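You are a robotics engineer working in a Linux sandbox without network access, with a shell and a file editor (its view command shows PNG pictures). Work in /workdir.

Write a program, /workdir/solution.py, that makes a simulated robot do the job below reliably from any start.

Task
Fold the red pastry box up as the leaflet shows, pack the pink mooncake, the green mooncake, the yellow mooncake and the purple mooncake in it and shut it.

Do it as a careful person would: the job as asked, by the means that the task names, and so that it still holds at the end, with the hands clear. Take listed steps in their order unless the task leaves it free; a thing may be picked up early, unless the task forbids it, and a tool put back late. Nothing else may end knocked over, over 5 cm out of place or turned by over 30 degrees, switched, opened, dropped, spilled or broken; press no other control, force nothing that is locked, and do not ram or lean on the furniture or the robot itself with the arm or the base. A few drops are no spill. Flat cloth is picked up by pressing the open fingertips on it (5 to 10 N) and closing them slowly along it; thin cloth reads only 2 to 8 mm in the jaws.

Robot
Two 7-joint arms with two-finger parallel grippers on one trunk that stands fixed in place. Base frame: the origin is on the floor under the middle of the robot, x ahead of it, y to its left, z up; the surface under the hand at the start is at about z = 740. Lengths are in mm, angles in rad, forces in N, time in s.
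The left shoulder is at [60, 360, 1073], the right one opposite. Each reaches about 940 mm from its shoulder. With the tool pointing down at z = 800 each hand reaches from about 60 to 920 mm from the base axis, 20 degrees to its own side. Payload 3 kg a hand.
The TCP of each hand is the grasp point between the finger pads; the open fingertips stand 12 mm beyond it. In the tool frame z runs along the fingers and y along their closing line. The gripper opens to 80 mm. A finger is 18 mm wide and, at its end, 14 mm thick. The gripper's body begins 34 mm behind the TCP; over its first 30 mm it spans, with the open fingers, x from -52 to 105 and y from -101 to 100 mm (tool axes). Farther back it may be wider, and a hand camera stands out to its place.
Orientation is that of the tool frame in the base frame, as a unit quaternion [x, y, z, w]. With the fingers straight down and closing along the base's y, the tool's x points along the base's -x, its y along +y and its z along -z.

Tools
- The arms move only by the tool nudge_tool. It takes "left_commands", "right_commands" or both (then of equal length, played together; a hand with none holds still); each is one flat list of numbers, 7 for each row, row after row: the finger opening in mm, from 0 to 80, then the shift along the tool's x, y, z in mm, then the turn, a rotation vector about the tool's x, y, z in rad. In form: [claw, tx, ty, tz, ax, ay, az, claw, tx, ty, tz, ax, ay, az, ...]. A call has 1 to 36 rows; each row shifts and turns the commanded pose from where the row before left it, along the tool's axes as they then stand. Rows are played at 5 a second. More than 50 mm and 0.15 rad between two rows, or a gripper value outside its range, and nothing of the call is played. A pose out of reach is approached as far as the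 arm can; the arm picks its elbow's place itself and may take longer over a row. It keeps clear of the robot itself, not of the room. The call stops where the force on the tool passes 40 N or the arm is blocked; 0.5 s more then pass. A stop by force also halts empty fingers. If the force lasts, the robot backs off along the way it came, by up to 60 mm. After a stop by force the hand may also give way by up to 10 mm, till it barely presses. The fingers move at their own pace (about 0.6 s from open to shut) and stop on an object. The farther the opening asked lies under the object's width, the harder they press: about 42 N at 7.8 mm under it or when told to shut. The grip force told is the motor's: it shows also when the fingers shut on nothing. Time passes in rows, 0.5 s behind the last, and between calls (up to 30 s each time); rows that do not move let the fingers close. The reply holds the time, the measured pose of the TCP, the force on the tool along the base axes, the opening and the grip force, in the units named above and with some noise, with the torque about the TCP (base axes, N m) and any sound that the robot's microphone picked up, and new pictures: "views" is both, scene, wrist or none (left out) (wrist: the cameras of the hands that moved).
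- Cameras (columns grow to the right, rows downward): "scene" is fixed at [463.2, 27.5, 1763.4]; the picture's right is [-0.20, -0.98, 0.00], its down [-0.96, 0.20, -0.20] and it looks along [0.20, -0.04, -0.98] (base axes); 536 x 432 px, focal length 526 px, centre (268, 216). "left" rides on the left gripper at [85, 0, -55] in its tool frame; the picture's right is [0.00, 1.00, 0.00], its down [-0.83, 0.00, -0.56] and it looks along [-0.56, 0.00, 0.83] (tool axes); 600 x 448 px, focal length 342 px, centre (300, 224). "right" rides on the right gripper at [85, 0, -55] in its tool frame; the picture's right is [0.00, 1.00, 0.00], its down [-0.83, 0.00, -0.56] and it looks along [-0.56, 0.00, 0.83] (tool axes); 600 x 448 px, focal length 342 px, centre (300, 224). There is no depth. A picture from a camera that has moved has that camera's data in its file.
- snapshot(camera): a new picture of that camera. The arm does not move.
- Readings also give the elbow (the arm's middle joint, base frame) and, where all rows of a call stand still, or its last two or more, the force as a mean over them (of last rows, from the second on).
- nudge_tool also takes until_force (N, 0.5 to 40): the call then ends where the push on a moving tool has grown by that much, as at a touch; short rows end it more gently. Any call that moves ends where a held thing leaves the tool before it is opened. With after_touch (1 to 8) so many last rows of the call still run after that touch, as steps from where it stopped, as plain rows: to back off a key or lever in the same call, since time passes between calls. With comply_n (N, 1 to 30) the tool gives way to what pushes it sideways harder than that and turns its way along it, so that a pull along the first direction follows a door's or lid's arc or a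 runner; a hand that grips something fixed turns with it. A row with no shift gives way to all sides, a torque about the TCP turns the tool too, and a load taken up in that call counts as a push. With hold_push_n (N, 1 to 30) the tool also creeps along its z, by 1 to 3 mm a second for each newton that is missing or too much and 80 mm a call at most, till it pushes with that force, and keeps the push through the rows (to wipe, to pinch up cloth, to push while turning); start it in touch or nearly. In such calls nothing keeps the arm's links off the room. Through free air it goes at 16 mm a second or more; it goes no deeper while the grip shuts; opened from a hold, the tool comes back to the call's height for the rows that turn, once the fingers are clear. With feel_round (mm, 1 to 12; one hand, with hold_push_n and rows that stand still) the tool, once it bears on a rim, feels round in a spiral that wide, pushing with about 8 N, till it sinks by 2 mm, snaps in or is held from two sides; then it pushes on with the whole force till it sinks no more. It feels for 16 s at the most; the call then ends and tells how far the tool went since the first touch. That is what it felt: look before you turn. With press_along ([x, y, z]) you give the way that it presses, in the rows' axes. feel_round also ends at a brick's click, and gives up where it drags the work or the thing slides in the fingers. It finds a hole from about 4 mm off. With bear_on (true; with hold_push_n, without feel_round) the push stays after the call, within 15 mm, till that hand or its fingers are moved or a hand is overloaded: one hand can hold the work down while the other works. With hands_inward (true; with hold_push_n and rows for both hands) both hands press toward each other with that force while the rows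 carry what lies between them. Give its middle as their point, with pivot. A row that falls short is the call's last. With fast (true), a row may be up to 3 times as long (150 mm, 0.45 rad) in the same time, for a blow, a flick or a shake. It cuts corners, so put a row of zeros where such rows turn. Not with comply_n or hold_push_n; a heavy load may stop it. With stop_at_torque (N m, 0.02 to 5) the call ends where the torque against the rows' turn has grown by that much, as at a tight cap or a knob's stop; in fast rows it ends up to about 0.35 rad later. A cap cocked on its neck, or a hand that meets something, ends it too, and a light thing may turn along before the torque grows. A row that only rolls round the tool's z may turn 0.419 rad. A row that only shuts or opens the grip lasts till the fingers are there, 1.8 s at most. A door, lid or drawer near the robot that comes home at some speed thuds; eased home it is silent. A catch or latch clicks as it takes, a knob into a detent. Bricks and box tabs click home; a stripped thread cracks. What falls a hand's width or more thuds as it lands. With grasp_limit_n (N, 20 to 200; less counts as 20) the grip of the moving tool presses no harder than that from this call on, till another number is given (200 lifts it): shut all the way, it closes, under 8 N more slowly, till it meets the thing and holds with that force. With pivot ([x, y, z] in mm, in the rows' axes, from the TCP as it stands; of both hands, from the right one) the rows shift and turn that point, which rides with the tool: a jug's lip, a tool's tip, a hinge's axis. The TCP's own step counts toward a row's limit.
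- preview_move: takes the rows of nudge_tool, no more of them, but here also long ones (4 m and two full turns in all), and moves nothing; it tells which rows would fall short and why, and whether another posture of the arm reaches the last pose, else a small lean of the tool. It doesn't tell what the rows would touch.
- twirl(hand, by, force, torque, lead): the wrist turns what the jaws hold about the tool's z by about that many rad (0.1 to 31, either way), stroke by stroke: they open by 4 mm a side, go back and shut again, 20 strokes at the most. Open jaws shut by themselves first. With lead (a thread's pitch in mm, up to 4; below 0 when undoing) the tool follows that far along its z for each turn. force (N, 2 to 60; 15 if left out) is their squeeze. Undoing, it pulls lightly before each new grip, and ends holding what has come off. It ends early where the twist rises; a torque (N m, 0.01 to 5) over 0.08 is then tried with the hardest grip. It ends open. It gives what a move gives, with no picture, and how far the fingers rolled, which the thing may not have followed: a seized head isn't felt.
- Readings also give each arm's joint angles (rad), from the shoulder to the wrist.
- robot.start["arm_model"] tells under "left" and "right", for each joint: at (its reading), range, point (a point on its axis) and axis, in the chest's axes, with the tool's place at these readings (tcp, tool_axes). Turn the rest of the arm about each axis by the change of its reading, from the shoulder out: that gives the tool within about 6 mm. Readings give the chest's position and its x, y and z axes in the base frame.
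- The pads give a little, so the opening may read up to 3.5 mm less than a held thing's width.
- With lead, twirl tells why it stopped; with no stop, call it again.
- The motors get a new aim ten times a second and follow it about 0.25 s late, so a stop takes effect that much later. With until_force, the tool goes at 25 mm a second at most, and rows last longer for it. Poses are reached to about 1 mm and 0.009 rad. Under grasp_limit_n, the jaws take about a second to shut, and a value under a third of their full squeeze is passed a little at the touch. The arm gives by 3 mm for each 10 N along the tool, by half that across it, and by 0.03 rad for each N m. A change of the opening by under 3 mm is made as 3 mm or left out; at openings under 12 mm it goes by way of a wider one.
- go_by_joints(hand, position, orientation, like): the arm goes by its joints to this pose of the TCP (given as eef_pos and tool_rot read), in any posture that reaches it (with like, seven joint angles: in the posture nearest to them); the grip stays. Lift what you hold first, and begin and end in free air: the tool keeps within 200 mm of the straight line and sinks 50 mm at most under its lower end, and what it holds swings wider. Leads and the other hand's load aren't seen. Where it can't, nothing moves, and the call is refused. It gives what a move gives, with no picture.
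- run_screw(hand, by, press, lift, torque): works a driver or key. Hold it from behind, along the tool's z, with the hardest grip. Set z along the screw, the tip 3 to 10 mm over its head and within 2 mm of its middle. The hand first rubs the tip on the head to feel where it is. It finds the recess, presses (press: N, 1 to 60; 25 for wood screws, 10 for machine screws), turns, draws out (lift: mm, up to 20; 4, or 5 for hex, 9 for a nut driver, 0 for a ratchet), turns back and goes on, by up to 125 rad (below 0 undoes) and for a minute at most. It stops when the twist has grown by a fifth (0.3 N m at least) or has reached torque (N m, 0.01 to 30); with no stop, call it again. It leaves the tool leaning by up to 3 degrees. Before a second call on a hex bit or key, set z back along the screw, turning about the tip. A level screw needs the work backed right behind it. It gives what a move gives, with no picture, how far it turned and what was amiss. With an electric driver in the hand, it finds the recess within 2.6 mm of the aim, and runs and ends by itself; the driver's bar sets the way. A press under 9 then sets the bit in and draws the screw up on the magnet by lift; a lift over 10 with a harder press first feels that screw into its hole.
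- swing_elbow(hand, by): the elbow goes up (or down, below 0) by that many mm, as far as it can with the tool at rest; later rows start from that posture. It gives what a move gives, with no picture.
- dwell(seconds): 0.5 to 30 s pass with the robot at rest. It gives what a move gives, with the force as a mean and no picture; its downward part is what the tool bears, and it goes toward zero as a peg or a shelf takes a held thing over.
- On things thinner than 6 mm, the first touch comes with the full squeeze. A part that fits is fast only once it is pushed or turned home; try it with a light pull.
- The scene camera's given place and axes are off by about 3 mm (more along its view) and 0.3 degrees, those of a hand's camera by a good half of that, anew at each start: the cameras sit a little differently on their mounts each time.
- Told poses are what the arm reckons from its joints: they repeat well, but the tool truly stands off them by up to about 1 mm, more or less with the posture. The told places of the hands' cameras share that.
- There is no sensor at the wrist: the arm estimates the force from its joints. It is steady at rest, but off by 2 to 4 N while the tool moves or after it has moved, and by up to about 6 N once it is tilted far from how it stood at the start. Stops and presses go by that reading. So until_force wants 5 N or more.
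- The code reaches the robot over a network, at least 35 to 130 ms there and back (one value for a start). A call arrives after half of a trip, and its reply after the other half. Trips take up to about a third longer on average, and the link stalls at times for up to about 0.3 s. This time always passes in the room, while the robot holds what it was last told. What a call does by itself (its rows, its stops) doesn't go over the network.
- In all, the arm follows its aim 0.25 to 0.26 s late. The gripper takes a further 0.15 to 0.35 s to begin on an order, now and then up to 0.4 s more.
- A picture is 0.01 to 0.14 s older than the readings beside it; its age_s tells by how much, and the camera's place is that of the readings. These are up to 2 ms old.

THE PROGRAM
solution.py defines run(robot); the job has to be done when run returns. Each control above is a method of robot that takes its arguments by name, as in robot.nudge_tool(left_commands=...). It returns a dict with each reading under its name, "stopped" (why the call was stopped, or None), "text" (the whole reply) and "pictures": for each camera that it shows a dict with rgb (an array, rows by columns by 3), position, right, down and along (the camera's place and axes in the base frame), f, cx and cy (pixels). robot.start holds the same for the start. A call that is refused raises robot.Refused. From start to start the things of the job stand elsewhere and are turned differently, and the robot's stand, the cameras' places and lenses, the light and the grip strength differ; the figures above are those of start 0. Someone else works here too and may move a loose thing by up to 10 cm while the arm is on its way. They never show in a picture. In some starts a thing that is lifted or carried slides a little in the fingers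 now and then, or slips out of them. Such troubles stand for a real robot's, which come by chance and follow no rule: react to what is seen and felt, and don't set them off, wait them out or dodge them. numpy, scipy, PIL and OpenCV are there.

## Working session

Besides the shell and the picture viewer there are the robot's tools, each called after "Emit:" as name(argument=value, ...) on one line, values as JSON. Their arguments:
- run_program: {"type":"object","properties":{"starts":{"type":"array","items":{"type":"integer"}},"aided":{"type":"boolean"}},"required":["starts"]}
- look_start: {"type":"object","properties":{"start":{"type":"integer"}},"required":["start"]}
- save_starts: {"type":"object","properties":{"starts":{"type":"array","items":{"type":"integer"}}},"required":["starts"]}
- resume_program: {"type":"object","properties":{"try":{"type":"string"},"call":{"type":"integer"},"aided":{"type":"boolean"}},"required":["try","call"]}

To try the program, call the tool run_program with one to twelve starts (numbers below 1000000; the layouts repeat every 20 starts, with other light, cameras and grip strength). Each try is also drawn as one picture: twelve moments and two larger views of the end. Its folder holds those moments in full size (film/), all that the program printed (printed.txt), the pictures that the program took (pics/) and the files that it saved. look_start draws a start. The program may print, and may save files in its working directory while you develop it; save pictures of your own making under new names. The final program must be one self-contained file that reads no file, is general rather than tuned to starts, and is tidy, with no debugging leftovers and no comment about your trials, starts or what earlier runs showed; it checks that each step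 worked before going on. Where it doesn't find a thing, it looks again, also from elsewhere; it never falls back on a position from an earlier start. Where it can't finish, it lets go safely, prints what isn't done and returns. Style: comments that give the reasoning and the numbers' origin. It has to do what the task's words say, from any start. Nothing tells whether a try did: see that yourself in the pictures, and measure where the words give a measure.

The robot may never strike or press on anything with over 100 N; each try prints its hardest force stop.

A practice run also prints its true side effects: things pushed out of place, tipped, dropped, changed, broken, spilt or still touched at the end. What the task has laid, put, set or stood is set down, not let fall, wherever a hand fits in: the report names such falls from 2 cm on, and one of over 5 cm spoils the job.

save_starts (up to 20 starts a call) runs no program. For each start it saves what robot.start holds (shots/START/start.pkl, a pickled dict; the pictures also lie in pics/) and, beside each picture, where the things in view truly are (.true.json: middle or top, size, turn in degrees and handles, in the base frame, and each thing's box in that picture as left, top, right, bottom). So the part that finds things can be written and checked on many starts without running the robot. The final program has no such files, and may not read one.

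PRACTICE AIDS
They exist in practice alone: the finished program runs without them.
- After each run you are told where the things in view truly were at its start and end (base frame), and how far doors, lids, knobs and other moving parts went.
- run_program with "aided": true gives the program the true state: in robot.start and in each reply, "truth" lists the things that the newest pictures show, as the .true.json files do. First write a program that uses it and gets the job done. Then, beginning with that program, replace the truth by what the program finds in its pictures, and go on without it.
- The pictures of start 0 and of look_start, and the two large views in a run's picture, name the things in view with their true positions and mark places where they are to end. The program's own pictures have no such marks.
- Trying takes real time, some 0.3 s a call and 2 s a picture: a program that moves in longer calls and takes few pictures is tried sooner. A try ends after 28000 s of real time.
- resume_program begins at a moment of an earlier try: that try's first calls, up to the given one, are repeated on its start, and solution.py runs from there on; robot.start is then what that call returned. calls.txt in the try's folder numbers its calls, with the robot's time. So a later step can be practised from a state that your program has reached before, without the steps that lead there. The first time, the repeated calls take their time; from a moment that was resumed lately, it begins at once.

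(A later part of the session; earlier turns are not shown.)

```bash
cd /workdir && cat src/c_rig.py src/d_plan.py
```

```text
# -------------------------------------------------------------------------------------- moving

def twist(hand, pose):
    """How far the wrist is turned from the middle of its range, which ends at about 164."""
    x, _, z = pose.R.T
    level_x = x - (z - Z) * x[2] / (z[2] - 1)
    arm = pose.p - SHOULDER[hand]
    turn = np.degrees(np.arctan2(-level_x[1], -level_x[0]) - np.arctan2(arm[1], arm[0]))
    return wrapped(turn + (45 if hand == "left" else -45))


def stretch(hand, p, z_axis):
    """How far the arm is stretched with its TCP at p; straight, it measures 719.

    The wrist's middle lies 210 behind the TCP and 88 off the tool's axis.
    """
    wrist = p - 210 * z_axis - SHOULDER[hand]
    along = (wrist * z_axis).sum(axis=-1)
    return np.hypot(along, np.sqrt((wrist ** 2).sum(axis=-1) - along ** 2) - 88)


class Rig:
    """The two arms, moved by absolute poses, and the cameras."""

    def __init__(self, robot):
        self.robot, self.reply, self.heard = robot, robot.start, ""
        self.mounts = {camera: np.zeros(8) for camera in MOUNT_SPREAD}
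        # The rows are relative to the commanded pose, which differs from the measured one in touch.
        self.aim = {h: self.measured(h)._replace(w=80.0) for h in HANDS}
        self.free_at = dict.fromkeys(HANDS, 0.0)  # the opening that frees a hand from the card

    def measured(self, hand):
        return Pose(np.add(self.reply[f"{hand}_eef_pos"], [*self.mounts[hand][6:], 0]),
                    Rotation.from_quat(self.reply[f"{hand}_tool_rot"]).as_matrix(),
                    self.reply[f"{hand}_width"])

    def force(self, hand):
        return np.array(self.reply[f"{hand}_wrist_force"], float)

    def squeeze(self, hand):
        return self.reply[f"{hand}_grasp_force"]

    def steady_squeeze(self, hand):
        """The grip force as a mean, since single readings of a light touch scatter by 0.4 N."""
        if self.squeeze(hand) < 0.25:
            return 0.0
        readings = []
        for _ in range(3):
            self.dwell(0.5)
            readings.append(self.squeeze(hand))
        return np.mean(readings)

    def give(self, hand):
        """How far the hand is held back from its commanded place."""
        return self.measured(hand).p - self.aim[hand].p

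    def settle(self, hand):
        self.aim[hand] = self.measured(hand)._replace(w=self.aim[hand].w)

    def view(self, camera):
        return View(camera, self.robot.snapshot(camera=camera)["pictures"][camera],
                    self.mounts[camera])

    def dwell(self, seconds):
        self.reply = self.robot.dwell(seconds=seconds)

    def steps(self, paths, step):
        """The paths cut into rows of at most `step` mm and 0.13 rad: a pose for each hand."""
        last, rows = self.aim, []
        for poses in zip(*paths.values()):
            goal = dict(zip(paths, poses))
            shift = {h: goal[h].p - last[h].p for h in goal}
            turn = {h: turn_between(last[h].R, goal[h].R) for h in goal}
            count = int(max(max(np.linalg.norm(shift[h]) / step, np.linalg.norm(turn[h]) / 0.13)
                            for h in goal) - 1e-6) + 1
            rows += [{h: Pose(last[h].p + shift[h] * k, last[h].R @ turned(turn[h] * k), goal[h].w)
                      for h in goal} for k in np.arange(1, count + 1) / count]
            last = goal
        return rows

    def play(self, paths, step=40.0, **options):
        """Move the hands together through their equally long lists of poses."""
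        rows = self.steps(paths, step)
        while rows:
            batch, rows = rows[:36], rows[36:]
            before, commands = dict(self.aim), {f"{h}_commands": [] for h in paths}
            for row in batch:
                for h, pose in row.items():
                    was, self.aim[h] = self.aim[h], pose
                    commands[f"{h}_commands"] += [float(x) for x in (
                        pose.w, *was.R.T @ (pose.p - was.p), *turn_between(was.R, pose.R))]
            try:
                self.reply = self.robot.nudge_tool(**commands, **options)
            except self.robot.Refused as refusal:
                self.aim = before
                raise Trouble(str(refusal)) from refusal
            self.heard += str(self.reply.get("heard") or "")
            stop = self.reply["stopped"]
            if stop:
                for h in HANDS:
                    self.settle(h)
                if "left the tool" not in stop:
                    raise Trouble(stop)
                # A light grip can set this stop off with nothing lost, so the rest of the way is
                # played; the callers look at what they hold.
                h = next(iter(paths))
                done = int(np.argmin([np.linalg.norm(row[h].p - self.aim[h].p) for row in batch]))
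                rest = batch[done + 1:] + rows
                rows = self.steps({h: [row[h] for row in rest] for h in paths}, step)
            for h in paths:
                # A lag that no force explains means that the arm could not go there.
                if np.linalg.norm(self.give(h)) > 8 + np.linalg.norm(self.force(h)) / 1.5:
                    self.settle(h)
                    raise Trouble(f"the {h} hand did not get where it was sent")

    def move(self, hand, *poses, step=40.0, **options):
        self.play({hand: poses}, step, **options)

    def raised(self, hand, z):
        """The hand's pose with its TCP where fingertips at least z over the board would put it."""
        p, R, w = self.aim[hand]
        return Pose(np.array([p[0], p[1], max(p[2], BOARD_Z + TIP + z)]), R, w)

    def travel(self, goals, clear=80.0):
        """Go through free air, the fingertips at least `clear` over the board, and check it."""
        paths = {}
        for hand, goal in goals.items():
            # In free air the measured pose is the commanded one: this drops the reckoning's drift.
            self.settle(hand)
            self.free_at[hand] = 0.0
            here = self.raised(hand, clear)
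            over = Pose(np.array([*goal.p[:2], max(goal.p[2], BOARD_Z + TIP + clear)]), *goal[1:])
            # The wrist can't turn through its stop, so the turn is laid out the way round it allows.
            roll = np.radians(twist(hand, over) - twist(hand, here))
            lean = turn_between(turned(Z * roll) @ here.R, over.R)
            paths[hand] = [here] + [Pose(here.p + (over.p - here.p) * k,
                                         turned(Z * roll * k) @ here.R @ turned(lean * k), goal.w)
                                    for k in (1 / 3, 2 / 3, 1)] + [goal] * 2
        self.play(paths, step=30, grasp_limit_n=NO_GRIP_LIMIT)
        for hand, goal in goals.items():
            self.settle(hand)
            if (np.linalg.norm(self.aim[hand].p - goal.p) > 8
                    or np.linalg.norm(turn_between(goal.R, self.aim[hand].R)) > 0.06):
                raise Trouble(f"the {hand} hand did not get where it was sent")

    def untwist(self, hand):
        """In free air, bring the arm back to a posture like the one it started in.

        Each time the upper arm passes the upright, the first and third joint turn against each
        other a little, until one of them would end at its stop.
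        """
        if abs(self.reply[f"{hand}_joint angles"][2]) > 0.8:
            with suppress(self.robot.Refused):
                self.reply = self.robot.go_by_joints(
                    hand=hand, position=list(self.reply[f"{hand}_eef_pos"]),
                    orientation=list(self.reply[f"{hand}_tool_rot"]),
                    like=list(self.robot.start[f"{hand}_joint angles"]))
                self.settle(hand)

    def hold(self, hand, pose, force, sideways=np.zeros(3)):
        """Press the fingertips down on the card at this pose, and leave them pressing."""
        p, R, w = pose
        self.move(hand, Pose(p + 5 * Z, R, w), step=15)
        # Pressed down, the arm creeps outward; aiming a little back keeps the card in place.
        back = unit((SHOULDER[hand] - p) * [1, 1, 0])
        self.move(hand, Pose(p + (0.3 * back - Z) * 0.6 * force / STIFFNESS, R, w), step=4)
        lack = self.force(hand) - (force * Z - sideways)
        self.move(hand, Pose(self.aim[hand].p + lack / STIFFNESS, R, w))
        if self.force(hand)[2] < force / 2:
            raise Trouble("the holding hand found nothing to press on")

    def pinch(self, hand, thickness=CARD, force=CARD_GRIP):
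        """Shut the jaws lightly on card.  A crease that resists them gives way over some seconds."""
        self.free_at[hand] = max(self.free_at[hand], 24)
        for _ in range(20):
            self.move(hand, *[self.aim[hand]._replace(w=0)] * 3, grasp_limit_n=force)
            if self.squeeze(hand) > 5 and self.measured(hand).w < thickness + 1.5:
                break
        if abs(self.measured(hand).w - thickness) > 1.5:
            raise Trouble("the jaws did not get hold of the card")

    def unpinch(self, hand):
        """Take the load off, since the arm would spring once the card is free, then open and rise."""
        self.move(hand, self.aim[hand]._replace(p=self.measured(hand).p - 0.3 * Z), step=4)
        self.move(hand, self.aim[hand]._replace(w=self.free_at[hand]))
        self.move(hand, self.raised(hand, 105), step=20)

    def withdraw(self, hand, clear):
        """Come away from whatever the hand is at: along its fingers first, which hooks nothing."""
        p, (_, R, w) = self.measured(hand).p, self.aim[hand]
        w = max(w, self.free_at[hand])
        self.move(hand, Pose(p + Z, R, self.aim[hand].w), *[Pose(p + Z, R, w)] * 4, step=10)
        if p[2] < BOARD_Z + 170:
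            self.move(hand, Pose(p - 55 * R[:, 2], R, w), step=12)
        self.move(hand, self.raised(hand, clear), step=12)

    def release(self, hand, clear=80.0):
        """Take the load off first, so that the arm's spring doesn't push the card aside."""
        _, R, w = self.aim[hand]
        self.move(hand, Pose(self.measured(hand).p + 2 * Z, R, w), step=15)
        self.move(hand, self.raised(hand, clear), step=20)


# ------------------------------------------------------------------------------------ planning

LONGEST_STRETCH = 690.0  # 29 short of the straight arm, so that it can still press and follow
CAKE_OPEN = 64.0         # 8 to spare on each side of a cake


def hand_points(pose, spacing=10.0):
    """Points all over the hand at this pose."""
    side = pose.w / 2 + FINGER
    # Each part's bounds in the tool's x and y, and over the fingertips; the fingers widen upward.
    parts = [(-9, 9, side - FINGER, side + 4, 0, 16), (-9, 9, side - FINGER, side + 13, 16, 46),
             (-31, 31, 0, 101, 46, 110), (-52, 0, 0, 45, 57, 200), (0, 113, 0, 30, 59, 95)]
    points = []
    for part in parts:
        x, y, h = np.meshgrid(*[np.linspace(a, b, int((b - a) / spacing) + 2)
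                                for a, b in zip(part[::2], part[1::2])])
        points += [np.column_stack([x.ravel(), s * y.ravel(), TIP - h.ravel()]) for s in (-1, 1)]
    return pose.p + np.vstack(points) @ pose.R.T


def card_points(box, lowest=-np.inf):
    """Points along the edges of all panels and across them, in the box's frame."""
    share = np.linspace(0, 1, 24)[:, None, None, None]
    points = np.vstack([(c[:, None] * share + c * (1 - share)).reshape(-1, 3)
                        for c in box.shape().values()])
    return np.unique(np.round(points[points[:, 2] > lowest] / 2) * 2, axis=0)


def leaflet_gap(leaflet, points):
    """How far the points stay in front of the leaflet, beside it or over it."""
    u, v, z = np.moveaxis(leaflet.local(points), -1, 0)
    height = z + BOARD_Z - TABLE_Z
    return np.maximum.reduce([(height * LEAFLET_SLOPE - u) / np.hypot(1, LEAFLET_SLOPE),
                              np.abs(v) - LEAFLET_HALF, height - LEAFLET_HEIGHT])


def plan_place(box, board, leaflet, cakes, poses, on_board, may_turn):
    """Where to slide the box so that the hands can take these poses; None if it may stay.

    The hands must reach them and keep off the cakes and the leaflet, the points `on_board` must
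    lie 12 inside the board's edge, which would catch a fingertip, and the card must pass all cakes
    on its way.  The answer is a shift (u + iv) of the box's origin and a turn (rad) about it.
    """
    square = np.angle(complex(board.u @ box.u, board.u @ box.v))
    turns = [0, square / 2, *(square + np.radians(np.arange(-12, 13, 4)))] if may_turn else [0]
    du, dv, turn = [a.ravel() for a in np.meshgrid(np.arange(-120, 81, 4), np.arange(-150, 151, 10), turns)]
    shift = du + 1j * dv

    def placed(points):
        points = np.asarray(points, float)
        flat = shift[:, None] + np.exp(1j * turn[:, None]) * (points @ [1, 1j, 0])
        return box.origin + np.dstack([flat.real, flat.imag, points[:, 2] + 0 * flat.real]) @ box.axes

    def cake_gaps(points, share):
        """The gaps between these points, carried that share of the way, and each cake."""
        flat = (box.local(cakes) @ [1, 1j, 0] - share * shift[:, None]) * np.exp(-1j * share * turn[:, None])
        return cKDTree(points[:, :2]).query(np.dstack([flat.real, flat.imag]))[0] - CAKE_RADIUS

    def inside(points):
        return (BOARD_HALF - np.abs(board.local(placed(points))[..., :2])).min(axis=2)

    # Each column of `spare` is how much room is left over for one demand.
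    spare = [inside([(u, v, 0) for u in (-70, 70) for v in (-END_V, FLAP_V)])]
    if on_board:
        spare.append(inside([(u, v, 0) for u, v in on_board]) - 12)
    card = low = card_points(box)
    for hand, pose in poses:
        tcp, wrist = np.moveaxis(placed(box.local([pose.p, pose.p - pose.R[:, 2]])), 1, 0)
        spare.append(LONGEST_STRETCH - stretch(hand, tcp, tcp - wrist)[:, None])
        corners = box.local(hand_points(pose, np.inf))
        spare.append(leaflet_gap(leaflet, placed(corners)).min(axis=1, keepdims=True) - 8)
        points = box.local(hand_points(pose))
        # A cake that leans on the board's edge stands 30 high.
        low = np.vstack([low, points[points[:, 2] < 31]])
    if len(cakes):
        spare.append(cake_gaps(low, 1) - 5)
        at_first = np.minimum(cake_gaps(card, 0), 6)
        passing = np.min([cake_gaps(card, k / 8) for k in range(1, 8)], axis=0) - at_first
        spare.append(np.where(passing < -1, 3 * passing, np.inf))
    spare = np.hstack(spare)
    lack = np.maximum(-spare, 0).sum(axis=1)
    stay = np.argmin(np.abs(shift) + np.abs(turn))
    # A slide ends a few mm off, so a place with 6 to spare is worth some way; so is lying square.
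    best = np.argmin(10 * lack + np.maximum(6 - spare, 0).sum(axis=1) + 0.05 * np.abs(shift)
                     + 10 * np.abs(turn - square))
    return (shift[best], turn[best]) if lack[best] < lack[stay] - 1 else None


def plan_grasp(hand, cake, axis, box, leaflet, others):
    """The pose over the cake's middle that keeps the hand farthest from all else, and its merit.

    A cake that tips about `axis` has upright sides only where that axis comes out.
    """
    card = cKDTree(box.origin + card_points(box, lowest=5) @ box.axes)
    base = 0 if axis is None else np.degrees(np.arctan2(axis[1], axis[0])) + 90
    best = (-np.inf, None)
    for turn in range(0, 360, 10):
        R = pointing_down([cos(base + turn), sin(base + turn), 0])
        pose = Pose(cake + TIP * Z, R, CAKE_OPEN)
        points = hand_points(pose)
        gaps = [card.query(points)[0].min() - 2, leaflet_gap(leaflet, points).min() - 4, 10]
        for other in others:
            gaps.append(np.maximum(np.linalg.norm((points - other)[:, :2], axis=1) - CAKE_RADIUS,
                                   points[:, 2] - other[2] - 20).min())
        merit = (min(gaps) - max(abs(twist(hand, pose)) - 150, 0) - abs(twist(hand, pose)) / 100
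                 - max(stretch(hand, pose.p, -Z) - LONGEST_STRETCH, 0)
                 - (0 if axis is None else 25 * abs(sin(turn))))
        best = max(best, (merit, pose), key=lambda pair: pair[0])
    return best
```

```bash
cd /workdir && cat src/e_job.py
```

```text
# ------------------------------------------------------------------------------------- the job

# Four cakes lie 7 apart round the middle of the tray, which the doubled front wall shifts by 2.
SPOTS = [np.array([u, 2.0 + v]) for u in (-27, 27) for v in (-27, 27)]
CARRY_Z = RIM + CAKE_HEIGHT / 2 + 9  # fingertips at this height take a cake over the rim

def finger_on_card(length, angle):
    """Where a fingertip holds a panel at this angle, 12 short of its end: (inside its crease, z).

    Up to upright the panel's end slides along the finger's slanting outer face (0.32 mm per mm);
    beyond, the tip bears on the panel's back.
    """
    slant = 12 * 0.32
    if angle <= 90:
        return (2 - length) * cos(angle) - 1.5 * sin(angle) - slant, length * sin(angle) - 10.5
    r = length - 12
    return (-r * cos(angle) - 1.5 * sin(angle) - slant * max(0, 1 - (angle - 90) / 18),
            1.5 + r * sin(angle) - 1.5 * cos(angle))


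def on_lid(ajar, r):
    """The (v, z) of the point r from the crease on the back of a lid that is so far from shut."""
    return np.array([END_V - r * cos(ajar) + 1.5 * sin(ajar), RIM + 0.2 + r * sin(ajar) + 1.5 * cos(ajar)])


def outer_edge(box, R, w, way):
    """The tool's point at the tip of the outer face of the finger that lies toward `way`."""
    return 0, (w / 2 + FINGER) * np.sign(R[:, 1] @ box.way(*way)), TIP


class Job:
    def __init__(self, robot):
        self.rig = Rig(robot)
        self.box = self.board = self.leaflet = None
        self.cakes = {}  # colour: the middle of the cake, as last seen
        self.carrier = self.taken_at = None  # the hand that holds a cake, and where it took it

    # --- looking

    def survey(self):
        """Find everything, and take the cameras' errors out by fitting several views at once."""
        rig = self.rig
        # From 330 over the board the two hand cameras together cover all that the arms reach.
        for x, y in ((430, 230), (330, 180), (520, 300)):
            rig.travel({h: Pose(np.array([x, s * y, 1080.0]), pointing_down([-1, 0, 0]), 80)
                        for h, s in zip(HANDS, (1, -1))})
            views = [rig.view(camera) for camera in MOUNT_SPREAD]
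            self.box, agreeing = fit_box(views, search_box(views, Box(580, 0, 90), 320, range(0, 360, 4)))
            if agreeing > 200:
                break
        else:
            raise Trouble("the flat box is not to be seen")
        self.board = find_board(views, self.box)
        self.leaflet = find_leaflet(views, self.board)
        # A mount's error turns with the hand while the blank stays, which tells the two apart.
        wide = list(views)
        for turn in (50, 0):
            views += self.top_views(turn=turn)
        self.box, _ = fit_box(views, self.box, calibrate=True)
        self.note_cakes(wide)

    def lookout(self, hand, turn=0, back=0, u=-20):
        """A pose 200 over the hand's end of the box, from where its camera looks along it."""
        end, v = (1, 230 + back) if hand == self.box.rear else (-1, -60 - back)
        camera = sin(turn), end * cos(turn)
        return self.box.pose((u + 41 * camera[0], v + 41 * camera[1], 200), self.box.tool(camera), 80)

    def refit(self, views, creases=()):
        """Bring the box's model up to date.  It may have been moved, so it is also searched for."""
        found = self.box
        for shift, turn in ((130, 30), (30, 6)):
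            found = search_box(views, found, shift, found.place[2] + np.linspace(-turn, turn, 13))
        fits = []
        for box, favour in ((self.box, 1.2), (found, 1.0)):
            for crease in creases:
                box = likeliest(views, box, crease)
            box, agreeing = fit_box(views, box, creases)
            fits.append((favour * agreeing, box))
        agreeing, box = max(fits, key=lambda fit: fit[0])
        # The hands hide up to two thirds of the outline.
        if agreeing < 0.25 * sum(len(outline_points(view, box)[0]) for view in views):
            raise Trouble("the box is not to be seen")
        self.box = box

    def top_views(self, hands=HANDS, **where):
        self.rig.travel({h: self.lookout(h, **where) for h in hands})
        return [self.rig.view(h) for h in hands]

    def side_views(self, u=-110, v=200):
        """Pictures of the whole board from the robot's side."""
        ends = zip(HANDS, np.array([v, -v]) * np.sign(self.board.v[1]))
        self.rig.travel({h: Pose(self.board.point(u, end, 280), pointing_down(-self.board.u), 80)
                         for h, end in ends})
        for hand in HANDS:
            self.rig.untwist(hand)
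        return [self.rig.view(h) for h in HANDS]

    def look(self, hands=HANDS, creases=(), **where):
        self.refit(self.top_views(hands, **where), creases)

    def overview(self, creases=(), **where):
        views = self.side_views(**where)
        self.refit(views, creases)
        return self.note_cakes(views)

    def expect(self, angles):
        self.box = self.box.folded(angles)

    def cake_height(self, place):
        """The height of the middle of a cake that lies at this place."""
        on_card = cKDTree(card_points(self.box)[:, :2]).query(self.box.local(place)[:2])[0] < 15
        return cake_seat(self.board, place)[0] + CARD * on_card

    def sighting(self, views, colour):
        """The cake's middle by the picture that shows it best; None if none shows over half."""
        found = [find_cake(v, colour, self.board, self.leaflet, self.cake_height) for v in views]
        found = [f for f in found if f and f[1] > 0.55]
        return min(found, key=lambda f: abs(f[1] - 1))[0] if found else None

    def note_cakes(self, views):
        seen = {c: place for c in CAKES if (place := self.sighting(views, c)) is not None}
        self.cakes.update(seen)
        return seen

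    # --- making room and holding

    def make_room(self, poses, on_board=()):
        """Slide the box over the board until the hands can take the poses that `poses()` lists."""
        rig = self.rig
        self.overview()
        for _ in range(4):
            box = self.box
            # A standing wall makes a sure handle.  The flat blank only follows pressing fingertips
            # by friction: some two thirds of the way, and not round a turn.
            flat = box.angles["near wall"] < 75
            if flat:
                hand, other, grip = box.rear, box.front, box.pose((0, 205, CARD), box.tool((-1, 0)), 80)
            else:
                hand, other, grip = box.front, box.rear, box.pose((-SIDE_U, 0, 30), box.tool((0, -1)), 24)
            loose = np.array([p for c, p in self.cakes.items() if not self.is_packed(c)])
            slide = plan_place(box, self.board, self.leaflet, loose, [*poses(), (hand, grip)], on_board,
                               may_turn=not flat)
            if slide is None:
                return
            way, about = box.way(slide[0].real, slide[0].imag), np.cross(box.u, box.v) * slide[1]
            rig.travel({hand: Pose(grip.p + 12 * flat * Z, *grip[1:]), other: self.parked(other)})
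            if flat:
                rig.hold(hand, grip, 14)
            else:
                rig.pinch(hand)
            p, R, w = rig.aim[hand]
            rig.move(hand, *[Pose(box.origin + way * k + turned(about * k) @ (p - box.origin), turned(about * k) @ R, w)
                             for k in np.linspace(0, 1.25 if flat else 1, 11)[1:]], step=8)
            rig.move(hand, rig.aim[hand]._replace(w=grip.w))
            rig.release(hand)
            self.box = Box(*(box.origin + way)[:2], box.place[2] + np.degrees(about[2]), box.angles)
            self.overview()

    def parked(self, hand, y=None):
        """A pose that leaves the other hand room to work at y (if none is given, over the box)."""
        side = 1 if hand == "left" else -1
        if y is None:
            y = self.box.origin[1] if self.box else 0
        return Pose(np.array([400, side * np.clip(side * y + 330, 200, 720), 1040]),
                    pointing_down([-1, side, 0]), 80)

    def pin(self, hand, pose, force, sideways=(0, 0), back=0, creases=()):
        """Hold the card down at `pose()`, and let the other hand look where it lies then."""
        other = HANDS[1 - HANDS.index(hand)]
        p, R, w = pose()
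        self.rig.travel({hand: Pose(p + 15 * Z, R, w), other: self.lookout(other, back=back)}, clear=100)
        self.rig.hold(hand, pose(), force, self.box.way(*sideways))
        self.refit([self.rig.view(other)], creases)
        if np.linalg.norm(pose().p - p) > 8:
            raise Trouble("the box is not where it was")

    def feel_edge(self, hand, at, expected, force):
        """Lay the fingertip on the board and lean it on the card's edge with about this force.

        `at(s, z)` is the pose with the fingertip s inside the crease.  Returns how far inside of
        `expected` the edge lies, and the z at which the tip just clears the board; None if the
        finger meets no edge, as under a panel that stands open.
        """
        rig = self.rig
        rig.travel({hand: at(expected - 6, 6)})
        rig.move(hand, at(expected - 6, 4), at(expected - 6, 2), at(expected - 6, 2))
        # The board is hard, and a fingertip that strikes or rubs it jolts the arm: so the tip comes
        # down slowly, only to learn the height, and then keeps 0.7 above it.
        for z in (-1.5, -3.5):
            rig.move(hand, at(expected - 6, z), step=0.5)
            if rig.give(hand)[2] > 0.5:
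                break
        z += rig.give(hand)[2] + 0.7
        if not -2 < z < 3:
            raise Trouble("the fingertip did not come down on the board")
        rig.move(hand, at(expected - 6, z))
        # The hand's lag tells the force more finely than the force reading: 1 mm for 3 N.
        inward, lag, s, held_back = at(1, 0).p - at(0, 0).p, force / 3, expected - 0.5, 0
        for _ in range(4):
            s += lag + 1 - max(held_back, 0)
            rig.move(hand, at(s, z), step=1.5)
            held_back = -rig.give(hand) @ inward
            if held_back > lag:
                break
        return (s - held_back - expected, z) if held_back > 1.5 else None

    def prise(self, hand, at, length):
        """Lift a flat panel to 45 by leaning on its edge, which the finger takes along."""
        if felt := self.feel_edge(hand, at, -length, 9):
            off, z = felt
            self.rig.move(hand, *[at(off - length * cos(a) + 6 * (1 - a / 140), z + length * sin(a))
                                  for a in range(3, 49, 3)])

    def crease(self, hand, at, length, top):
        """Get under a panel that stands a little open and bend it over to `top`.

        Card springs back: held for 3 s, a crease keeps about 0.63 of its bend beyond 11.  Past 142
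        the panel nears the crease's limit, and the finger goes slowly.
        """
        rig = self.rig
        rig.move(hand, at(-length - 3, 5), at(6 - length, 6), at(9 - length, 14), step=8)
        angles = [*np.linspace(45, min(top, 142), 10), *np.arange(144, top + 0.5)]
        rig.move(hand, *[at(*finger_on_card(length, a)) for a in angles], step=12)
        rig.dwell(3)
        rig.move(hand, *[at(*finger_on_card(length, a)) for a in np.linspace(top, 65, 5)],
                 at(-0.7 * length, 0.6 * length), at(-0.7 * length, 75), step=25)

    # --- folding, in the leaflet's order

    def side_panel(self, name, side, hinge, length, hold_v, top, least):
        """Stand a side wall or a lid wing up, while the rear hand holds the card at hold_v."""
        rig = self.rig

        def holding():
            # The hand leans away to leave the other one room.
            return self.box.pose((0, hold_v, CARD), self.box.tool((0, 1), (0, 25)), 80)

        def at(s, z, lean=0.0):
            R = self.box.tool((0, -1), (side * lean, 0))
            return self.box.pose((side * (hinge[0] - s), hinge[1], z), R, 0,
                                 outer_edge(self.box, R, 0, (-side, 0)))

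        def prising(s, z):
            # On the far side the wrist leans inward at first, away from the leaflet.
            return at(s, z, -6 * max(1 - z / length, 0) if side > 0 else 0)

        if self.box.angles[name] > least:
            return
        self.make_room(lambda: [(self.box.rear, holding()), (self.box.front, prising(-length - 6, 0)),
                                (self.box.front, at(length, 15))],
                       [(side * (hinge[0] + length), hinge[1])])
        rear, front = self.box.rear, self.box.front
        self.pin(rear, holding, 28, (-4, 0))
        for _ in range(3):
            if self.box.angles[name] < 20:
                self.prise(front, prising, length)
                rig.move(front, at(-length - 3, 0.55 * length), step=8)
            else:
                rig.travel({front: prising(-length - 3, 20)})
            self.crease(front, at, length, top)
            # Bent so far over, a wall pushes its ears against the card and splays them.
            ears = [c for c in CREASES if PANELS[c].parent == name]
            self.expect({name: 90, **dict.fromkeys(ears, -18)})
            # Edge-on the panel would not show, so it is looked at from across the box.
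            self.look([front], [name, *ears], u=-40 * side)
            if self.box.angles[name] > least:
                return rig.release(rear)
        raise Trouble(f"the {name} does not stay up")

    def side_wall(self, side):
        self.side_panel(f"{SIDE_NAME[side]} wall", side, (SIDE_U, 45), WALL, 165, 168, 82)

    def wing(self, side):
        # A wing that leans outward would come down on the wall's rim when the lid shuts.
        self.side_panel(f"{SIDE_NAME[side]} wing", side, (WING_U, 193), WING, 313, 170, 88)

    def ears(self, end):
        """Take each ear at this end between the fingers, from above, and swing it in."""
        rig = self.rig
        names = {s: f"{SIDE_NAME[s]} {'back' if end > 0 else 'front'} ear" for s in (1, -1)}
        hand, holder = (self.box.rear, self.box.front)[::end]

        def holding():
            return self.box.pose((0, -178 if end > 0 else 200, CARD), self.box.tool((0, -end)), 80)

        def fork(side, angle, w=4.0, z=31.5):
            """The fingers 43 from the ear's crease; of the wrist's two ways, the one with room."""
            def along(a, sense):
                way = np.array([-side * sin(a), end * cos(a)])
                return self.box.pose((*([side * SIDE_U, end * EAR_V] + 43 * way), z), self.box.tool(sense * way), w)

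            middle, sense = min((abs(twist(hand, along(73, s))), s) for s in (1, -1))
            pose = along(angle, sense)
            turn = twist(hand, along(73, sense)) + wrapped(twist(hand, pose) - twist(hand, along(73, sense)))
            # Near its stop the wrist lags, and the jaws open enough to let the ear lie askew.
            lag = turn - np.clip(turn, -158, 158)
            return Pose(pose.p, turned(Z * np.radians(-lag)) @ pose.R, w + 0.4 * abs(lag))

        self.make_room(lambda: [(holder, holding())]
                       + [(hand, fork(s, a, w)) for s in names for a, w in ((-25, 56), (146, 4))])
        self.pin(holder, holding, 20, creases=list(names.values()))
        for side, name in names.items():
            for _ in range(3):
                now = self.box.angles[name]
                if now > 60:
                    break
                rig.travel({hand: fork(side, now, 50)}, clear=75)
                rig.move(hand, fork(side, now))
                rig.move(hand, *[fork(side, a) for a in np.linspace(now, 146, 25)], step=15)
                rig.dwell(3)
                rig.move(hand, *[fork(side, a) for a in np.linspace(146, 88, 9)], fork(side, 88, 24))
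                rig.move(hand, fork(side, 88, 24), fork(side, 88, 24, 75))
                # Folded in, an ear shows red on red; one that was missed still sticks out.
                self.expect({name: 82})
                self.look([hand], [name])
            else:
                raise Trouble(f"the {name} does not stay in")
        rig.release(holder)

    def along_box(self, v, z, w=0):
        """The jaws along the box, by the tip of the outer face of the finger nearer to the lid."""
        R = self.box.tool((-1, 0))
        return self.box.pose((0, v, z), R, w, outer_edge(self.box, R, w, (0, 1)))

    def by_front_finger(self, place, lean, w):
        """The jaws along the box, by the tip of the inner face of the finger nearer to the front."""
        R = self.box.tool((-1, 0), (0, lean))
        return self.box.pose((0, *place), R, w, (0, -w / 2 * np.sign(R[:, 1] @ self.box.v), TIP))

    def astride(self, z, w):
        """The fingers on either side of the doubled front wall; at z = 10.5 the palm meets its top."""
        return self.by_front_finger((-77 - w / 2, z), 0, w)

    def front_wall(self):
        """Raise the front wall, turn its inner half down over the ears and press the tabs home."""
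        rig, at = self.rig, self.along_box

        def holding(w=0, z=43):
            # Inside the tray there is no room, so the rear hand takes the far wall by its rim.
            return self.box.pose((SIDE_U, 58, z), self.box.tool((0, 1), (0, 40)), w, (0, 0, 6))

        self.make_room(lambda: [(self.box.rear, holding()), (self.box.front, at(INNER_END_V - 6, 0)),
                                (self.box.front, at(-33, 14, 40))], [(0, INNER_END_V)])
        rear, front = self.box.rear, self.box.front
        rig.travel({rear: holding(30), front: self.lookout(front)}, clear=100)
        rig.pinch(rear)
        rig.move(rear, holding(z=38), step=2)
        self.refit([rig.view(front)])
        # The wall only rests upright if its inner half is caught in the tray already.
        caught = self.box.angles["front wall"] > 75
        if caught:
            rig.travel({front: self.astride(60, 30)})
            rig.move(front, self.astride(14, 30), step=6)
        elif self.box.angles["inner wall"] > 30:
            self.right_front_wall()
        else:
            self.lift_front_wall()
        # Between jaws that are less open, the springy wall would cling and lift the tray.
        rig.free_at[front] = 70
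        if not caught:
            # One finger keeps the wall up from outside while the other takes the inner half down.
            self.expect({"front wall": 48, "wall top": 52, "inner wall": 62})
            rig.move(front, at(-37.5, 25, 40), at(-33, 14, 40), step=6)
        rig.move(front, *[self.by_front_finger((-83, 14), 0, w) for w in (26, 19, 12) for _ in range(3)])
        # The inner wall's edge scrapes over the floor, which takes up to 20 N.
        rig.pinch(front, 3 * CARD, force=30)
        # The front wall's top pulls the side walls upright by their ears, so they are set free.
        rig.unpinch(rear)
        self.expect({c: 90 for c in CREASES if "front" in c or c in ("wall top", "inner wall")})
        self.seat_tabs()
        self.look(HANDS, ["front wall"])
        if abs(self.box.angles["front wall"] - 90) > 8:
            raise Trouble("the front wall's tabs did not take")

    def lift_front_wall(self):
        """Take the front wall up by the inner wall's end, and tip that half over the tray."""
        rig, hand, at = self.rig, self.box.front, self.along_box

        def lift(angles):
            felt = self.feel_edge(hand, at, INNER_END_V, 5)
            if felt is None:
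                raise Trouble("the front wall's end is not where it was seen")
            # The radius is 4 short of the panels' length, so that the finger keeps leaning on them.
            arc, (off, z) = [(a, 106 - a / 30) for a in angles], felt
            rig.move(hand, *[at(off - END_V - r * cos(a), z + r * sin(a)) for a, r in arc])

        _, end_v, end_z = self.box.shape()["inner wall"][0]
        if end_z < 24:
            # The finger takes the flat end along by friction alone and can lose it.  A first lift
            # leaves the end some 10 off the board, which gives the second one a sure hold.
            # More than 5 N would curl the three panels up instead of lifting them as one.
            lift([*range(2, 31, 2), *[30] * 10, 22, 14, 6])
            rig.move(hand, at(INNER_END_V - 10, 10))
            lift(range(2, 73, 2))
        else:
            # An end that stands open is met from outside, 14 below it.
            r, now = np.hypot(END_V + end_v, end_z) - 14, np.degrees(np.arctan2(end_z, -END_V - end_v))
            arc = [(-END_V - r * cos(a), r * sin(a)) for a in np.linspace(min(now, 72) - 8, 72, 20)]
            rig.travel({hand: at(min(end_v, arc[0][0]) - 35, arc[0][1])}, clear=130)
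            rig.move(hand, *[at(*place) for place in arc], step=8)
        if likeliest([rig.view(hand)], self.box, "front wall").angles["front wall"] < 35:
            raise Trouble("the front wall slipped off the finger")
        # Upright, the wall stops at the ears and its upper half tips inward.
        rig.move(hand, at(-102, 84), *[at(-82, 83, 40)] * 3, at(-66, 77, 40), at(-56, 68, 40),
                 at(-37.5, 61, 40), step=8)

    def right_front_wall(self):
        """Push a wall that has sprung out of the tray upright; the hand leans, to pass over its top."""
        def behind(angle, lean=42, w=76):
            return self.by_front_finger((-END_V - 44 * cos(angle) - 2 * sin(angle),
                                         1.5 + 44 * sin(angle) - 2 * cos(angle)), -lean, w)

        hand = self.box.front
        self.rig.travel({hand: self.by_front_finger((-142, 26), -42, 76)})
        self.rig.move(hand, *[behind(angle) for angle in range(33, 88, 6)], step=6)
        self.rig.move(hand, *[behind(87, 42 * k, 40 + 36 * k) for k in np.linspace(1, 0, 13)])

    def seat_tabs(self):
        """Drive the inner wall's two tabs into their slots; they click at about 20 N."""
        rig, hand = self.rig, self.box.front

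        def bear_down(w, force):
            for z in np.arange(7.5, -7, -1.5):
                rig.move(hand, self.astride(z, w), step=2)
                if rig.force(hand)[2] > force:
                    break
            rig.move(hand, self.astride(14, w), step=4)

        rig.heard = ""
        for force in (26, 29, 31):
            # Pinched, the tabs stand over their slots and are drawn in; then, with the jaws a
            # little open, the palm presses the wall's top level.
            rig.pinch(hand, 3 * CARD)
            bear_down(0, force)
            rig.move(hand, self.astride(14, 14))
            bear_down(14, force)
            if rig.heard.count("click") >= 2:
                break
        rig.move(hand, self.astride(14, rig.free_at[hand]))
        rig.move(hand, self.astride(90, rig.free_at[hand]), step=20)

    def rim_hold(self, z=RIM + 1.5):
        """The front hand on the front wall's top, leaning out of the other hand's and the lid's way."""
        return self.box.pose((0, -79, z), self.box.tool((0, -1), (0, -45)), 60, (FINGER_HALF, 0, TIP))

    def set_back_ears(self):
        """Pinch each back ear toward its wall, so that it rests inside where the back wall comes."""
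        rig = self.rig

        def at(side, inside, gap, outer=86, z=28):
            """One finger outside the wall at u = outer, the other one `gap` from the wall."""
            return self.box.pose((side * (outer + SIDE_U - gap) / 2, EAR_V + FINGER_HALF - inside, z),
                                 self.box.tool((0, 1)), outer - SIDE_U + gap)

        self.make_room(lambda: [(self.box.front, self.rim_hold())] + [
            (self.box.rear, at(side, *how)) for side in (-1, 1) for how in ((42, 17), (-18, 38))])
        rear, front = self.box.rear, self.box.front
        self.pin(front, self.rim_hold, 22)
        for side in (-1, 1):
            by = partial(at, side)
            rig.travel({rear: by(-18, 38)})
            rig.move(rear, by(28, 38), by(36, 30, 83), by(42, 22, 80), *[by(42, 17, 79)] * 2, step=6)
            rig.dwell(3)
            rig.move(rear, by(40, 26, 82), by(28, 38), by(-6, 38), by(-6, 38, z=75), step=12)
            self.expect({f"{SIDE_NAME[side]} back ear": 93})
        # The ears now show red on red; had they not given way, the box would have slid instead.
        before = self.box.origin
        self.look([rear])
        rig.release(front)
        if np.linalg.norm(self.box.origin - before) > 12:
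            raise Trouble("the box slid away")

    def lid_flap(self):
        """The lid has no catch: its flap holds it by rubbing, so the flap must rest short of square."""
        rig = self.rig

        def holding():
            return self.box.pose((0, 141, CARD), self.box.tool((0, -1)), 80)

        def prising(s, z):
            R = self.box.tool((-1, 0), (0, np.interp(z, [13, 31], [-4, 5])))
            return self.box.pose((0, FLAP_V - s, z), R, 0, outer_edge(self.box, R, 0, (0, -1)))

        def bending(s, z):
            # Turned side-on and leaning back, the hand can pass over the crease beside the other one.
            R = self.box.tool((0, 1), (0, np.interp(s, [-25, 20], [0, 28])))
            return self.box.pose((0, FLAP_V - s, z), R, 0, (-FINGER_HALF, 0, TIP))

        self.make_room(lambda: [(self.box.front, holding())] + [
            (self.box.rear, pose) for pose in (prising(-FLAP - 12, 0), bending(-FLAP - 3, 5),
                                               bending(*finger_on_card(FLAP, 130)))], [(0, FLAP_V + FLAP)])
        rear, front = self.box.rear, self.box.front
        for top in (130, 130, 140):
            self.pin(front, holding, 26, (0, 4), back=70)
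            if self.box.angles["flap"] < 20:
                self.prise(rear, prising, FLAP)
                rig.move(rear, prising(-FLAP - 12, 31), step=15)
            rig.travel({rear: bending(-FLAP - 3, 20)}, clear=50)
            self.crease(rear, bending, FLAP, top)
            rig.release(front)
            self.expect({"flap": 74})
            self.overview(creases=["flap"])
            # From above, the pictures only tell whether it stands; its angle follows from the bend.
            if self.box.angles["flap"] > 62:
                return self.expect({"flap": 74})
        raise Trouble("the flap does not stay up")
```

```bash
cd /workdir && cat dev.py ov.py whole.py; ls; ls runs 2>/dev/null | tail -20
```

```text
"""dev wrapper: proxy robot that logs, saves views with truth"""
import sys,pickle,inspect,numpy as np,os
np.set_printoptions(precision=1,suppress=True,linewidth=200)
def log(*a):
    with open('log.txt','a') as f: f.write(' '.join(str(x) for x in a)+'\n')
def ii(x): return ','.join('%d'%round(a) for a in x)
SH={'inner wall':'IW','wall top':'WT','front wall':'FW','left lid wing':'lW','right lid wing':'rW','right front ear':'rFE','left front ear':'lFE','right back ear':'rBE','left back ear':'lBE','lid flap':'FL','lid':'LID','back wall':'BW','right side':'rS','left side':'lS'}
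KNOWN={'stops so far','stopped','text','t','chest position','chest axes','pictures','truth','heard','taken'}
class Proxy:
    def __init__(s,robot,save=True):
        s.r=robot; s.start=robot.start; s.Refused=robot.Refused; s.T={}; s.now={}; s.old={}; s.n=0; s.rig=None; s.save=save; s.note(robot.start); s.age={}; s.faults=[]; s.count=0
    def note(s,rep):
        s.now={}
        for t in rep.get('truth') or []:
            n=t['name'].replace('red pastry box','').strip(); n=SH.get(n,n or 'box'); s.T[n]=t; s.now[n]=t
    def state(s):
        o=[]
        for k in SH.values():
            if k in s.now and abs(s.now[k]['now']-s.old.get(k,0))>1.9: s.old[k]=s.now[k]['now']; o.append(f"{k}={s.old[k]:.0f}")
        b=s.now.get('box')
        if b:
            q=np.array([*b['centre'],b['yaw']%360,b['tilt']])
            if abs(q-s.old.get('box',0)).max()>1: s.old['box']=q; o.append('box=%.0f,%.0f,%.0f,%.0f,t%.0f'%tuple(q))
        for k,t in s.now.items():
            if k.endswith('mooncake') and 'goal' not in k:
                q=np.array([*t['centre'],t['tilt']])
                if abs(q-s.old.get(k,0)).max()>2: s.old[k]=q; o.append(k[:2]+'=%.0f,%.0f,%.0f,t%.0f'%tuple(q))
        return ' '.join(o)
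    def pose(s):
        """true x,y,heading from the newest truth"""
        N=s.now
        if 'box' not in N: return None
        t=N['box']; a=np.radians(t['yaw']); A=[(0,0)];B=[t['centre'][:2]]
        flat=abs(N.get('BW',{'now':9})['now'])<2
        for n,q,ok in (('FW',(0,-81.5),1),('BW',(0,81.5),1),('rS',(76.5,0),1),('lS',(-76.5,0),1),('LID',(0,134.7),flat),('FL',(0,287.6),flat)):
            if n in N and ok: A.append(q);B.append(N[n]['pivot'][:2])
        A=np.array(A)@[1,1j];B=np.array(B)@[1,1j]
        r=((B-B.mean())*np.conj(A-A.mean())).sum()+3000*np.exp(1j*a); r/=abs(r); o=B.mean()-r*A.mean()
        return np.array([o.real,o.imag,np.degrees(np.angle(r))+90])
    def where(s):
        o=[]; f=sys._getframe(2)
        while f:
            if f.f_code.co_filename.endswith('box.py') and f.f_code.co_name not in ('play','move','run','view','<listcomp>','<lambda>','attempt','<dictcomp>'): o.append((f.f_code.co_name,f.f_lineno))
            f=f.f_back
        return '<'.join(n for n,_ in o[:2])+(':%d'%o[0][1] if o else '')
    def __getattr__(s,name):
        def call(**kw):
            hit=False
            if name=='nudge_tool' and s.faults and s.where().startswith(s.faults[0][0]):
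                s.count+=1
                if s.count==s.faults[0][1]:
                    for k in kw:
                        if k.endswith('_commands'): kw[k]=kw[k][:7*max(1,int(len(kw[k])//7*s.faults[0][2]))]
                    s.faults.pop(0); s.count=0; hit=True
            rep=getattr(s.r,name)(**kw); s.n+=1
            if hit:
                from scipy.spatial.transform import Rotation as Ro
                cm={}
                for h in ('left','right'):
                    a=s.rig.aim[h]; d=[0,0,0] if h+'_commands' in kw else a.R.T@(np.add(rep[h+'_eef_pos'],[*s.rig.mounts[h][6:],0])-a.p)
                    cm[h+'_commands']=[float(kw[h+'_commands'][-7] if h+'_commands' in kw else a.w),*map(float,d),0,0,0]
                rep=dict(s.r.nudge_tool(**cm)); s.n+=1; rep['stopped']='INJECTED'
            if name=='preview_move': return rep
            s.note(rep); o=f"{s.n} {s.where()} t{rep.get('t',0):.0f}"
            if name=='snapshot':
                o+=' '+kw['camera']
                if s.save: pickle.dump(dict(cam=kw['camera'],pic=rep['pictures'][kw['camera']],truth=s.now,pose=s.pose(),where=s.where(),read={k:v for k,v in rep.items() if k[:4] in('left','righ')}),open(f'v{s.n:03d}.pkl','wb'))
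            for h in ('left','right') if name!='snapshot' else ():
                F=np.array(rep[h+'_wrist_force']); moved=h+'_commands' in kw
                if s.rig and name!='snapshot' and (moved or np.linalg.norm(F)>8):
                    o+=f" {h[0] if moved else '('+h[0]} e{ii(np.array(rep[h+'_eef_pos'])-s.rig.aim[h].p)} F{ii(F)}"
                    if moved and (rep[h+'_grasp_force']>.5 and s.rig.aim[h].w>1 or abs(rep[h+'_width']-s.rig.aim[h].w)>1): o+=f" w{rep[h+'_width']}/{rep[h+'_grasp_force']}"
            for k in rep:
                if k not in KNOWN and k[:4] not in ('left','righ'): o+=f' {k}={rep[k]}'
            if name!='snapshot':
                lo=np.array([-2.862,-1.728,-2.862,.105,-2.862,-.576,-3.648]); hi=np.array([2.862,1.728,2.862,3.037,2.862,3.124,2.077])
                for h in ('left','right'):
                    q=np.array(rep[h+'_joint angles']); m=np.minimum(q-lo,hi-q)
                    with open('joints.txt','a') as f: f.write(f"{s.n} {h} {s.where().split(':')[0]} "+' '.join('%.2f'%x for x in q)+'\n')
                    if name=='go_by_joints' and h==kw['hand']: o+=f" UNTWIST {h} "+' '.join('%.1f'%x for x in q)
                if 'out of reach' in rep['text'] or 'short by' in rep['text']: o+=' SHORT '+[l for l in rep['text'].split('\n') if 'out of reach' in l or 'short by' in l][0][:260]
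            if rep.get('heard'): o+=' heard='+rep['heard']
            if rep['stopped']: o+=' STOP '+rep['stopped'][:100]
            log(o,'|',s.state())
            return rep
        return call
def load(robot,save=True):
    M={'__name__':'box'}; src=open('/workdir/box.py').read().replace('for mishaps in range(4)','for mishaps in range(4+len(P.faults))').replace('    return (shift[best], turn[best]) if','    globals()["LACK"]=(lack[stay],np.flatnonzero(spare[stay]<0)); return (shift[best], turn[best]) if'); exec(compile(src,'/workdir/box.py','exec'),M)
    P=Proxy(robot,save); init=M['Rig'].__init__
    def new(self,r): init(self,r); P.rig=self
    M['Rig'].__init__=new; M['print']=lambda *a:(log('PRINT',*a),print(*a)); M['log']=log; M['P']=P
    return M,P
def true_angles(P,box):
    far='r' if np.cos(np.radians(P.T['box']['yaw']))>0 else 'l'; near='l' if far=='r' else 'r'
    N={'front wall':'FW','wall top':'WT','inner wall':'IW','back wall':'BW','lid':'LID','flap':'FL'}
    for s,k in (('near',near),('far',far)): N.update({s+' wall':k+'S',s+' wing':k+'W',s+' front ear':k+'FE',s+' back ear':k+'BE'})
    return {n:P.T[k]['now'] for n,k in N.items() if k in P.T}
def main(robot,first=0,last=99,setup=None,faults=()):
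    M,P=load(robot); P.faults=list(faults); Job=M['Job']; refit=Job.refit; plan=M['plan_place']
    def refit2(self,views,creases=()):
        b0=self.box; r=refit(self,views,creases); tp=P.pose(); o='FIT moved %.1f'%np.linalg.norm(b0.origin-self.box.origin)
        if tp is not None:
            e=self.box.place-tp; A=true_angles(P,self.box); o+=' err %.1f,%.1f,%.1f '%(e[0],e[1],M['wrapped'](e[2]))
            more={'front wall':['wall top','inner wall'],'back wall':['lid']}
            o+=' '.join('%s %.0f(%.0f)'%(c,self.box.angles[c],A.get(c,-999)) for c0 in creases for c in [c0]+more.get(c0,[]))
        else: o+=' '+' '.join('%s %.0f'%(c,self.box.angles[c]) for c in creases)
        log(o); pickle.dump(dict(place=self.box.place,angles=self.box.angles,mounts=self.rig.mounts,board=self.board.place,leaflet=self.leaflet.place,cakes=self.cakes),open(f's{P.n:03d}.pkl','wb'))
        return r
    def plan2(*a,**k):
        r=plan(*a,**k); log('PLAN',r and '%.0f,%.0f,%.0fdeg'%(r[0].real,r[0].imag,np.degrees(r[1])),'lack',*M['LACK']); return r
    Job.refit=refit2; M['plan_place']=plan2
    job=Job(P)
    if setup: setup(M,P,job)
    for i,(name,step,cr) in list(enumerate(job.steps()))[first:last]:
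        log('STEP',i,name,'call',P.n)
        if not job.attempt(name,step,cr): log('FAILED',name); break
        if i==0: log('FIT survey err',job.box.place-P.pose() if P.pose() is not None else '', 'leaflet',job.board.local(job.leaflet.origin),list(job.cakes))
    else: log('DONE')
    P.snapshot(camera='scene')
def restore(run,n):
    def setup(M,P,job):
        import glob
        f=[f for f in sorted(glob.glob(f'/workdir/runs/{run}/s[0-9]*.pkl')) if int(f[-7:-4])<=n][-1]; S=pickle.load(open(f,'rb'))
        job.box=M['Box'](*S['place'],S['angles']); job.board=M['Frame'](*S['board']); job.leaflet=M['Frame'](*S['leaflet']); job.cakes=S['cakes']; P.n=n
        for c in S['mounts']: job.rig.mounts[c][:]=S['mounts'][c]
        for h in M['HANDS']: job.rig.aim[h]=job.rig.measured(h)._replace(w=float(np.clip(round(job.rig.measured(h).w),0,80)))
    return setup
# overlay: ov.py run n1 n2 ... (call numbers of snapshots); draws the model as fitted next
import sys,glob,pickle,cv2,numpy as np
exec(open('/workdir/box.py').read())
def state(d,n):
    fs=sorted(glob.glob(d+'/s[0-9]*.pkl')); f=[f for f in fs if int(f[-7:-4])>=n] or fs[-1:]
    return pickle.load(open(f[0],'rb'))
def getview(d,n,S=None):
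    S=S or state(d,n); V=pickle.load(open(f'{d}/v{n:03d}.pkl','rb')); return View(V['cam'],V['pic'],S['mounts'][V['cam']].copy()),V,S
def draw(view,V,box,tag,k=1.0):
    im=cv2.resize(np.ascontiguousarray(V['pic']['rgb'][...,::-1]),None,fx=2,fy=2,interpolation=cv2.INTER_CUBIC)
    if box is not None:
        e,s,nm,px=outline_points(view,box)
        off=card_edges(view,px,nm,3) if len(px) else []
        for p,o in zip(px,off): cv2.circle(im,tuple(np.int32(p*2+.5)),2,(0,255,0) if abs(o)<1.5 else (255,0,0),-1)
    if V['cam']!='scene': im=im[::-1,::-1].copy()
    im=cv2.resize(im,(int(600*k),int(448*k)),interpolation=cv2.INTER_AREA); cv2.putText(im,tag,(5,18),0,.6,(255,255,0),2); return im
if __name__=='__main__':
    import os
    d=sorted(glob.glob(f'/workdir/runs/{sys.argv[1]}*'))[-1]; ims=[]; k=float(os.environ.get('K',.9)); cols=int(os.environ.get('C',2))
    for n in map(int,sys.argv[2:]):
        view,V,S=getview(d,n); ims.append(draw(view,V,None if os.environ.get('RAW') else Box(*S['place'],S['angles']),f"{n} {V['cam']}",k))
    cols=min(cols,len(ims))
    while len(ims)%cols: ims.append(ims[0]*0)
    cv2.imwrite('/workdir/v/a.png',np.vstack([np.hstack(ims[i:i+cols]) for i in range(0,len(ims),cols)]))
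import sys; sys.path.insert(0,'/workdir')
import dev
def run(robot): dev.main(robot)
__pycache__
box.py
col.py
dev.py
e1.py
e2.py
e3.py
e4.py
ed.py
job.py
lastpics.py
lay.py
lg
lib0.py
lib1.py
lib2.py
mk
mock.py
mont.py
mp.py
outl.py
ov.py
pics
runs
shots
smoke.py
solution.py
src
src_092
st
start0
t1.py
t2.py
t3.py
t4.py
t5.py
t6.py
t7.py
tc.py
tl.py
tr.py
tv.py
v
vis0.py
whole.py
092_start130
092_start132
092_start133
092_start134
092_start137
093_start126
094_start120
095_start120
096_start120
097_start141
097_start153
098_start141
099_start141
099_start142
099_start144
099_start145
099_start147
099_start148
099_start149
099_start159
```

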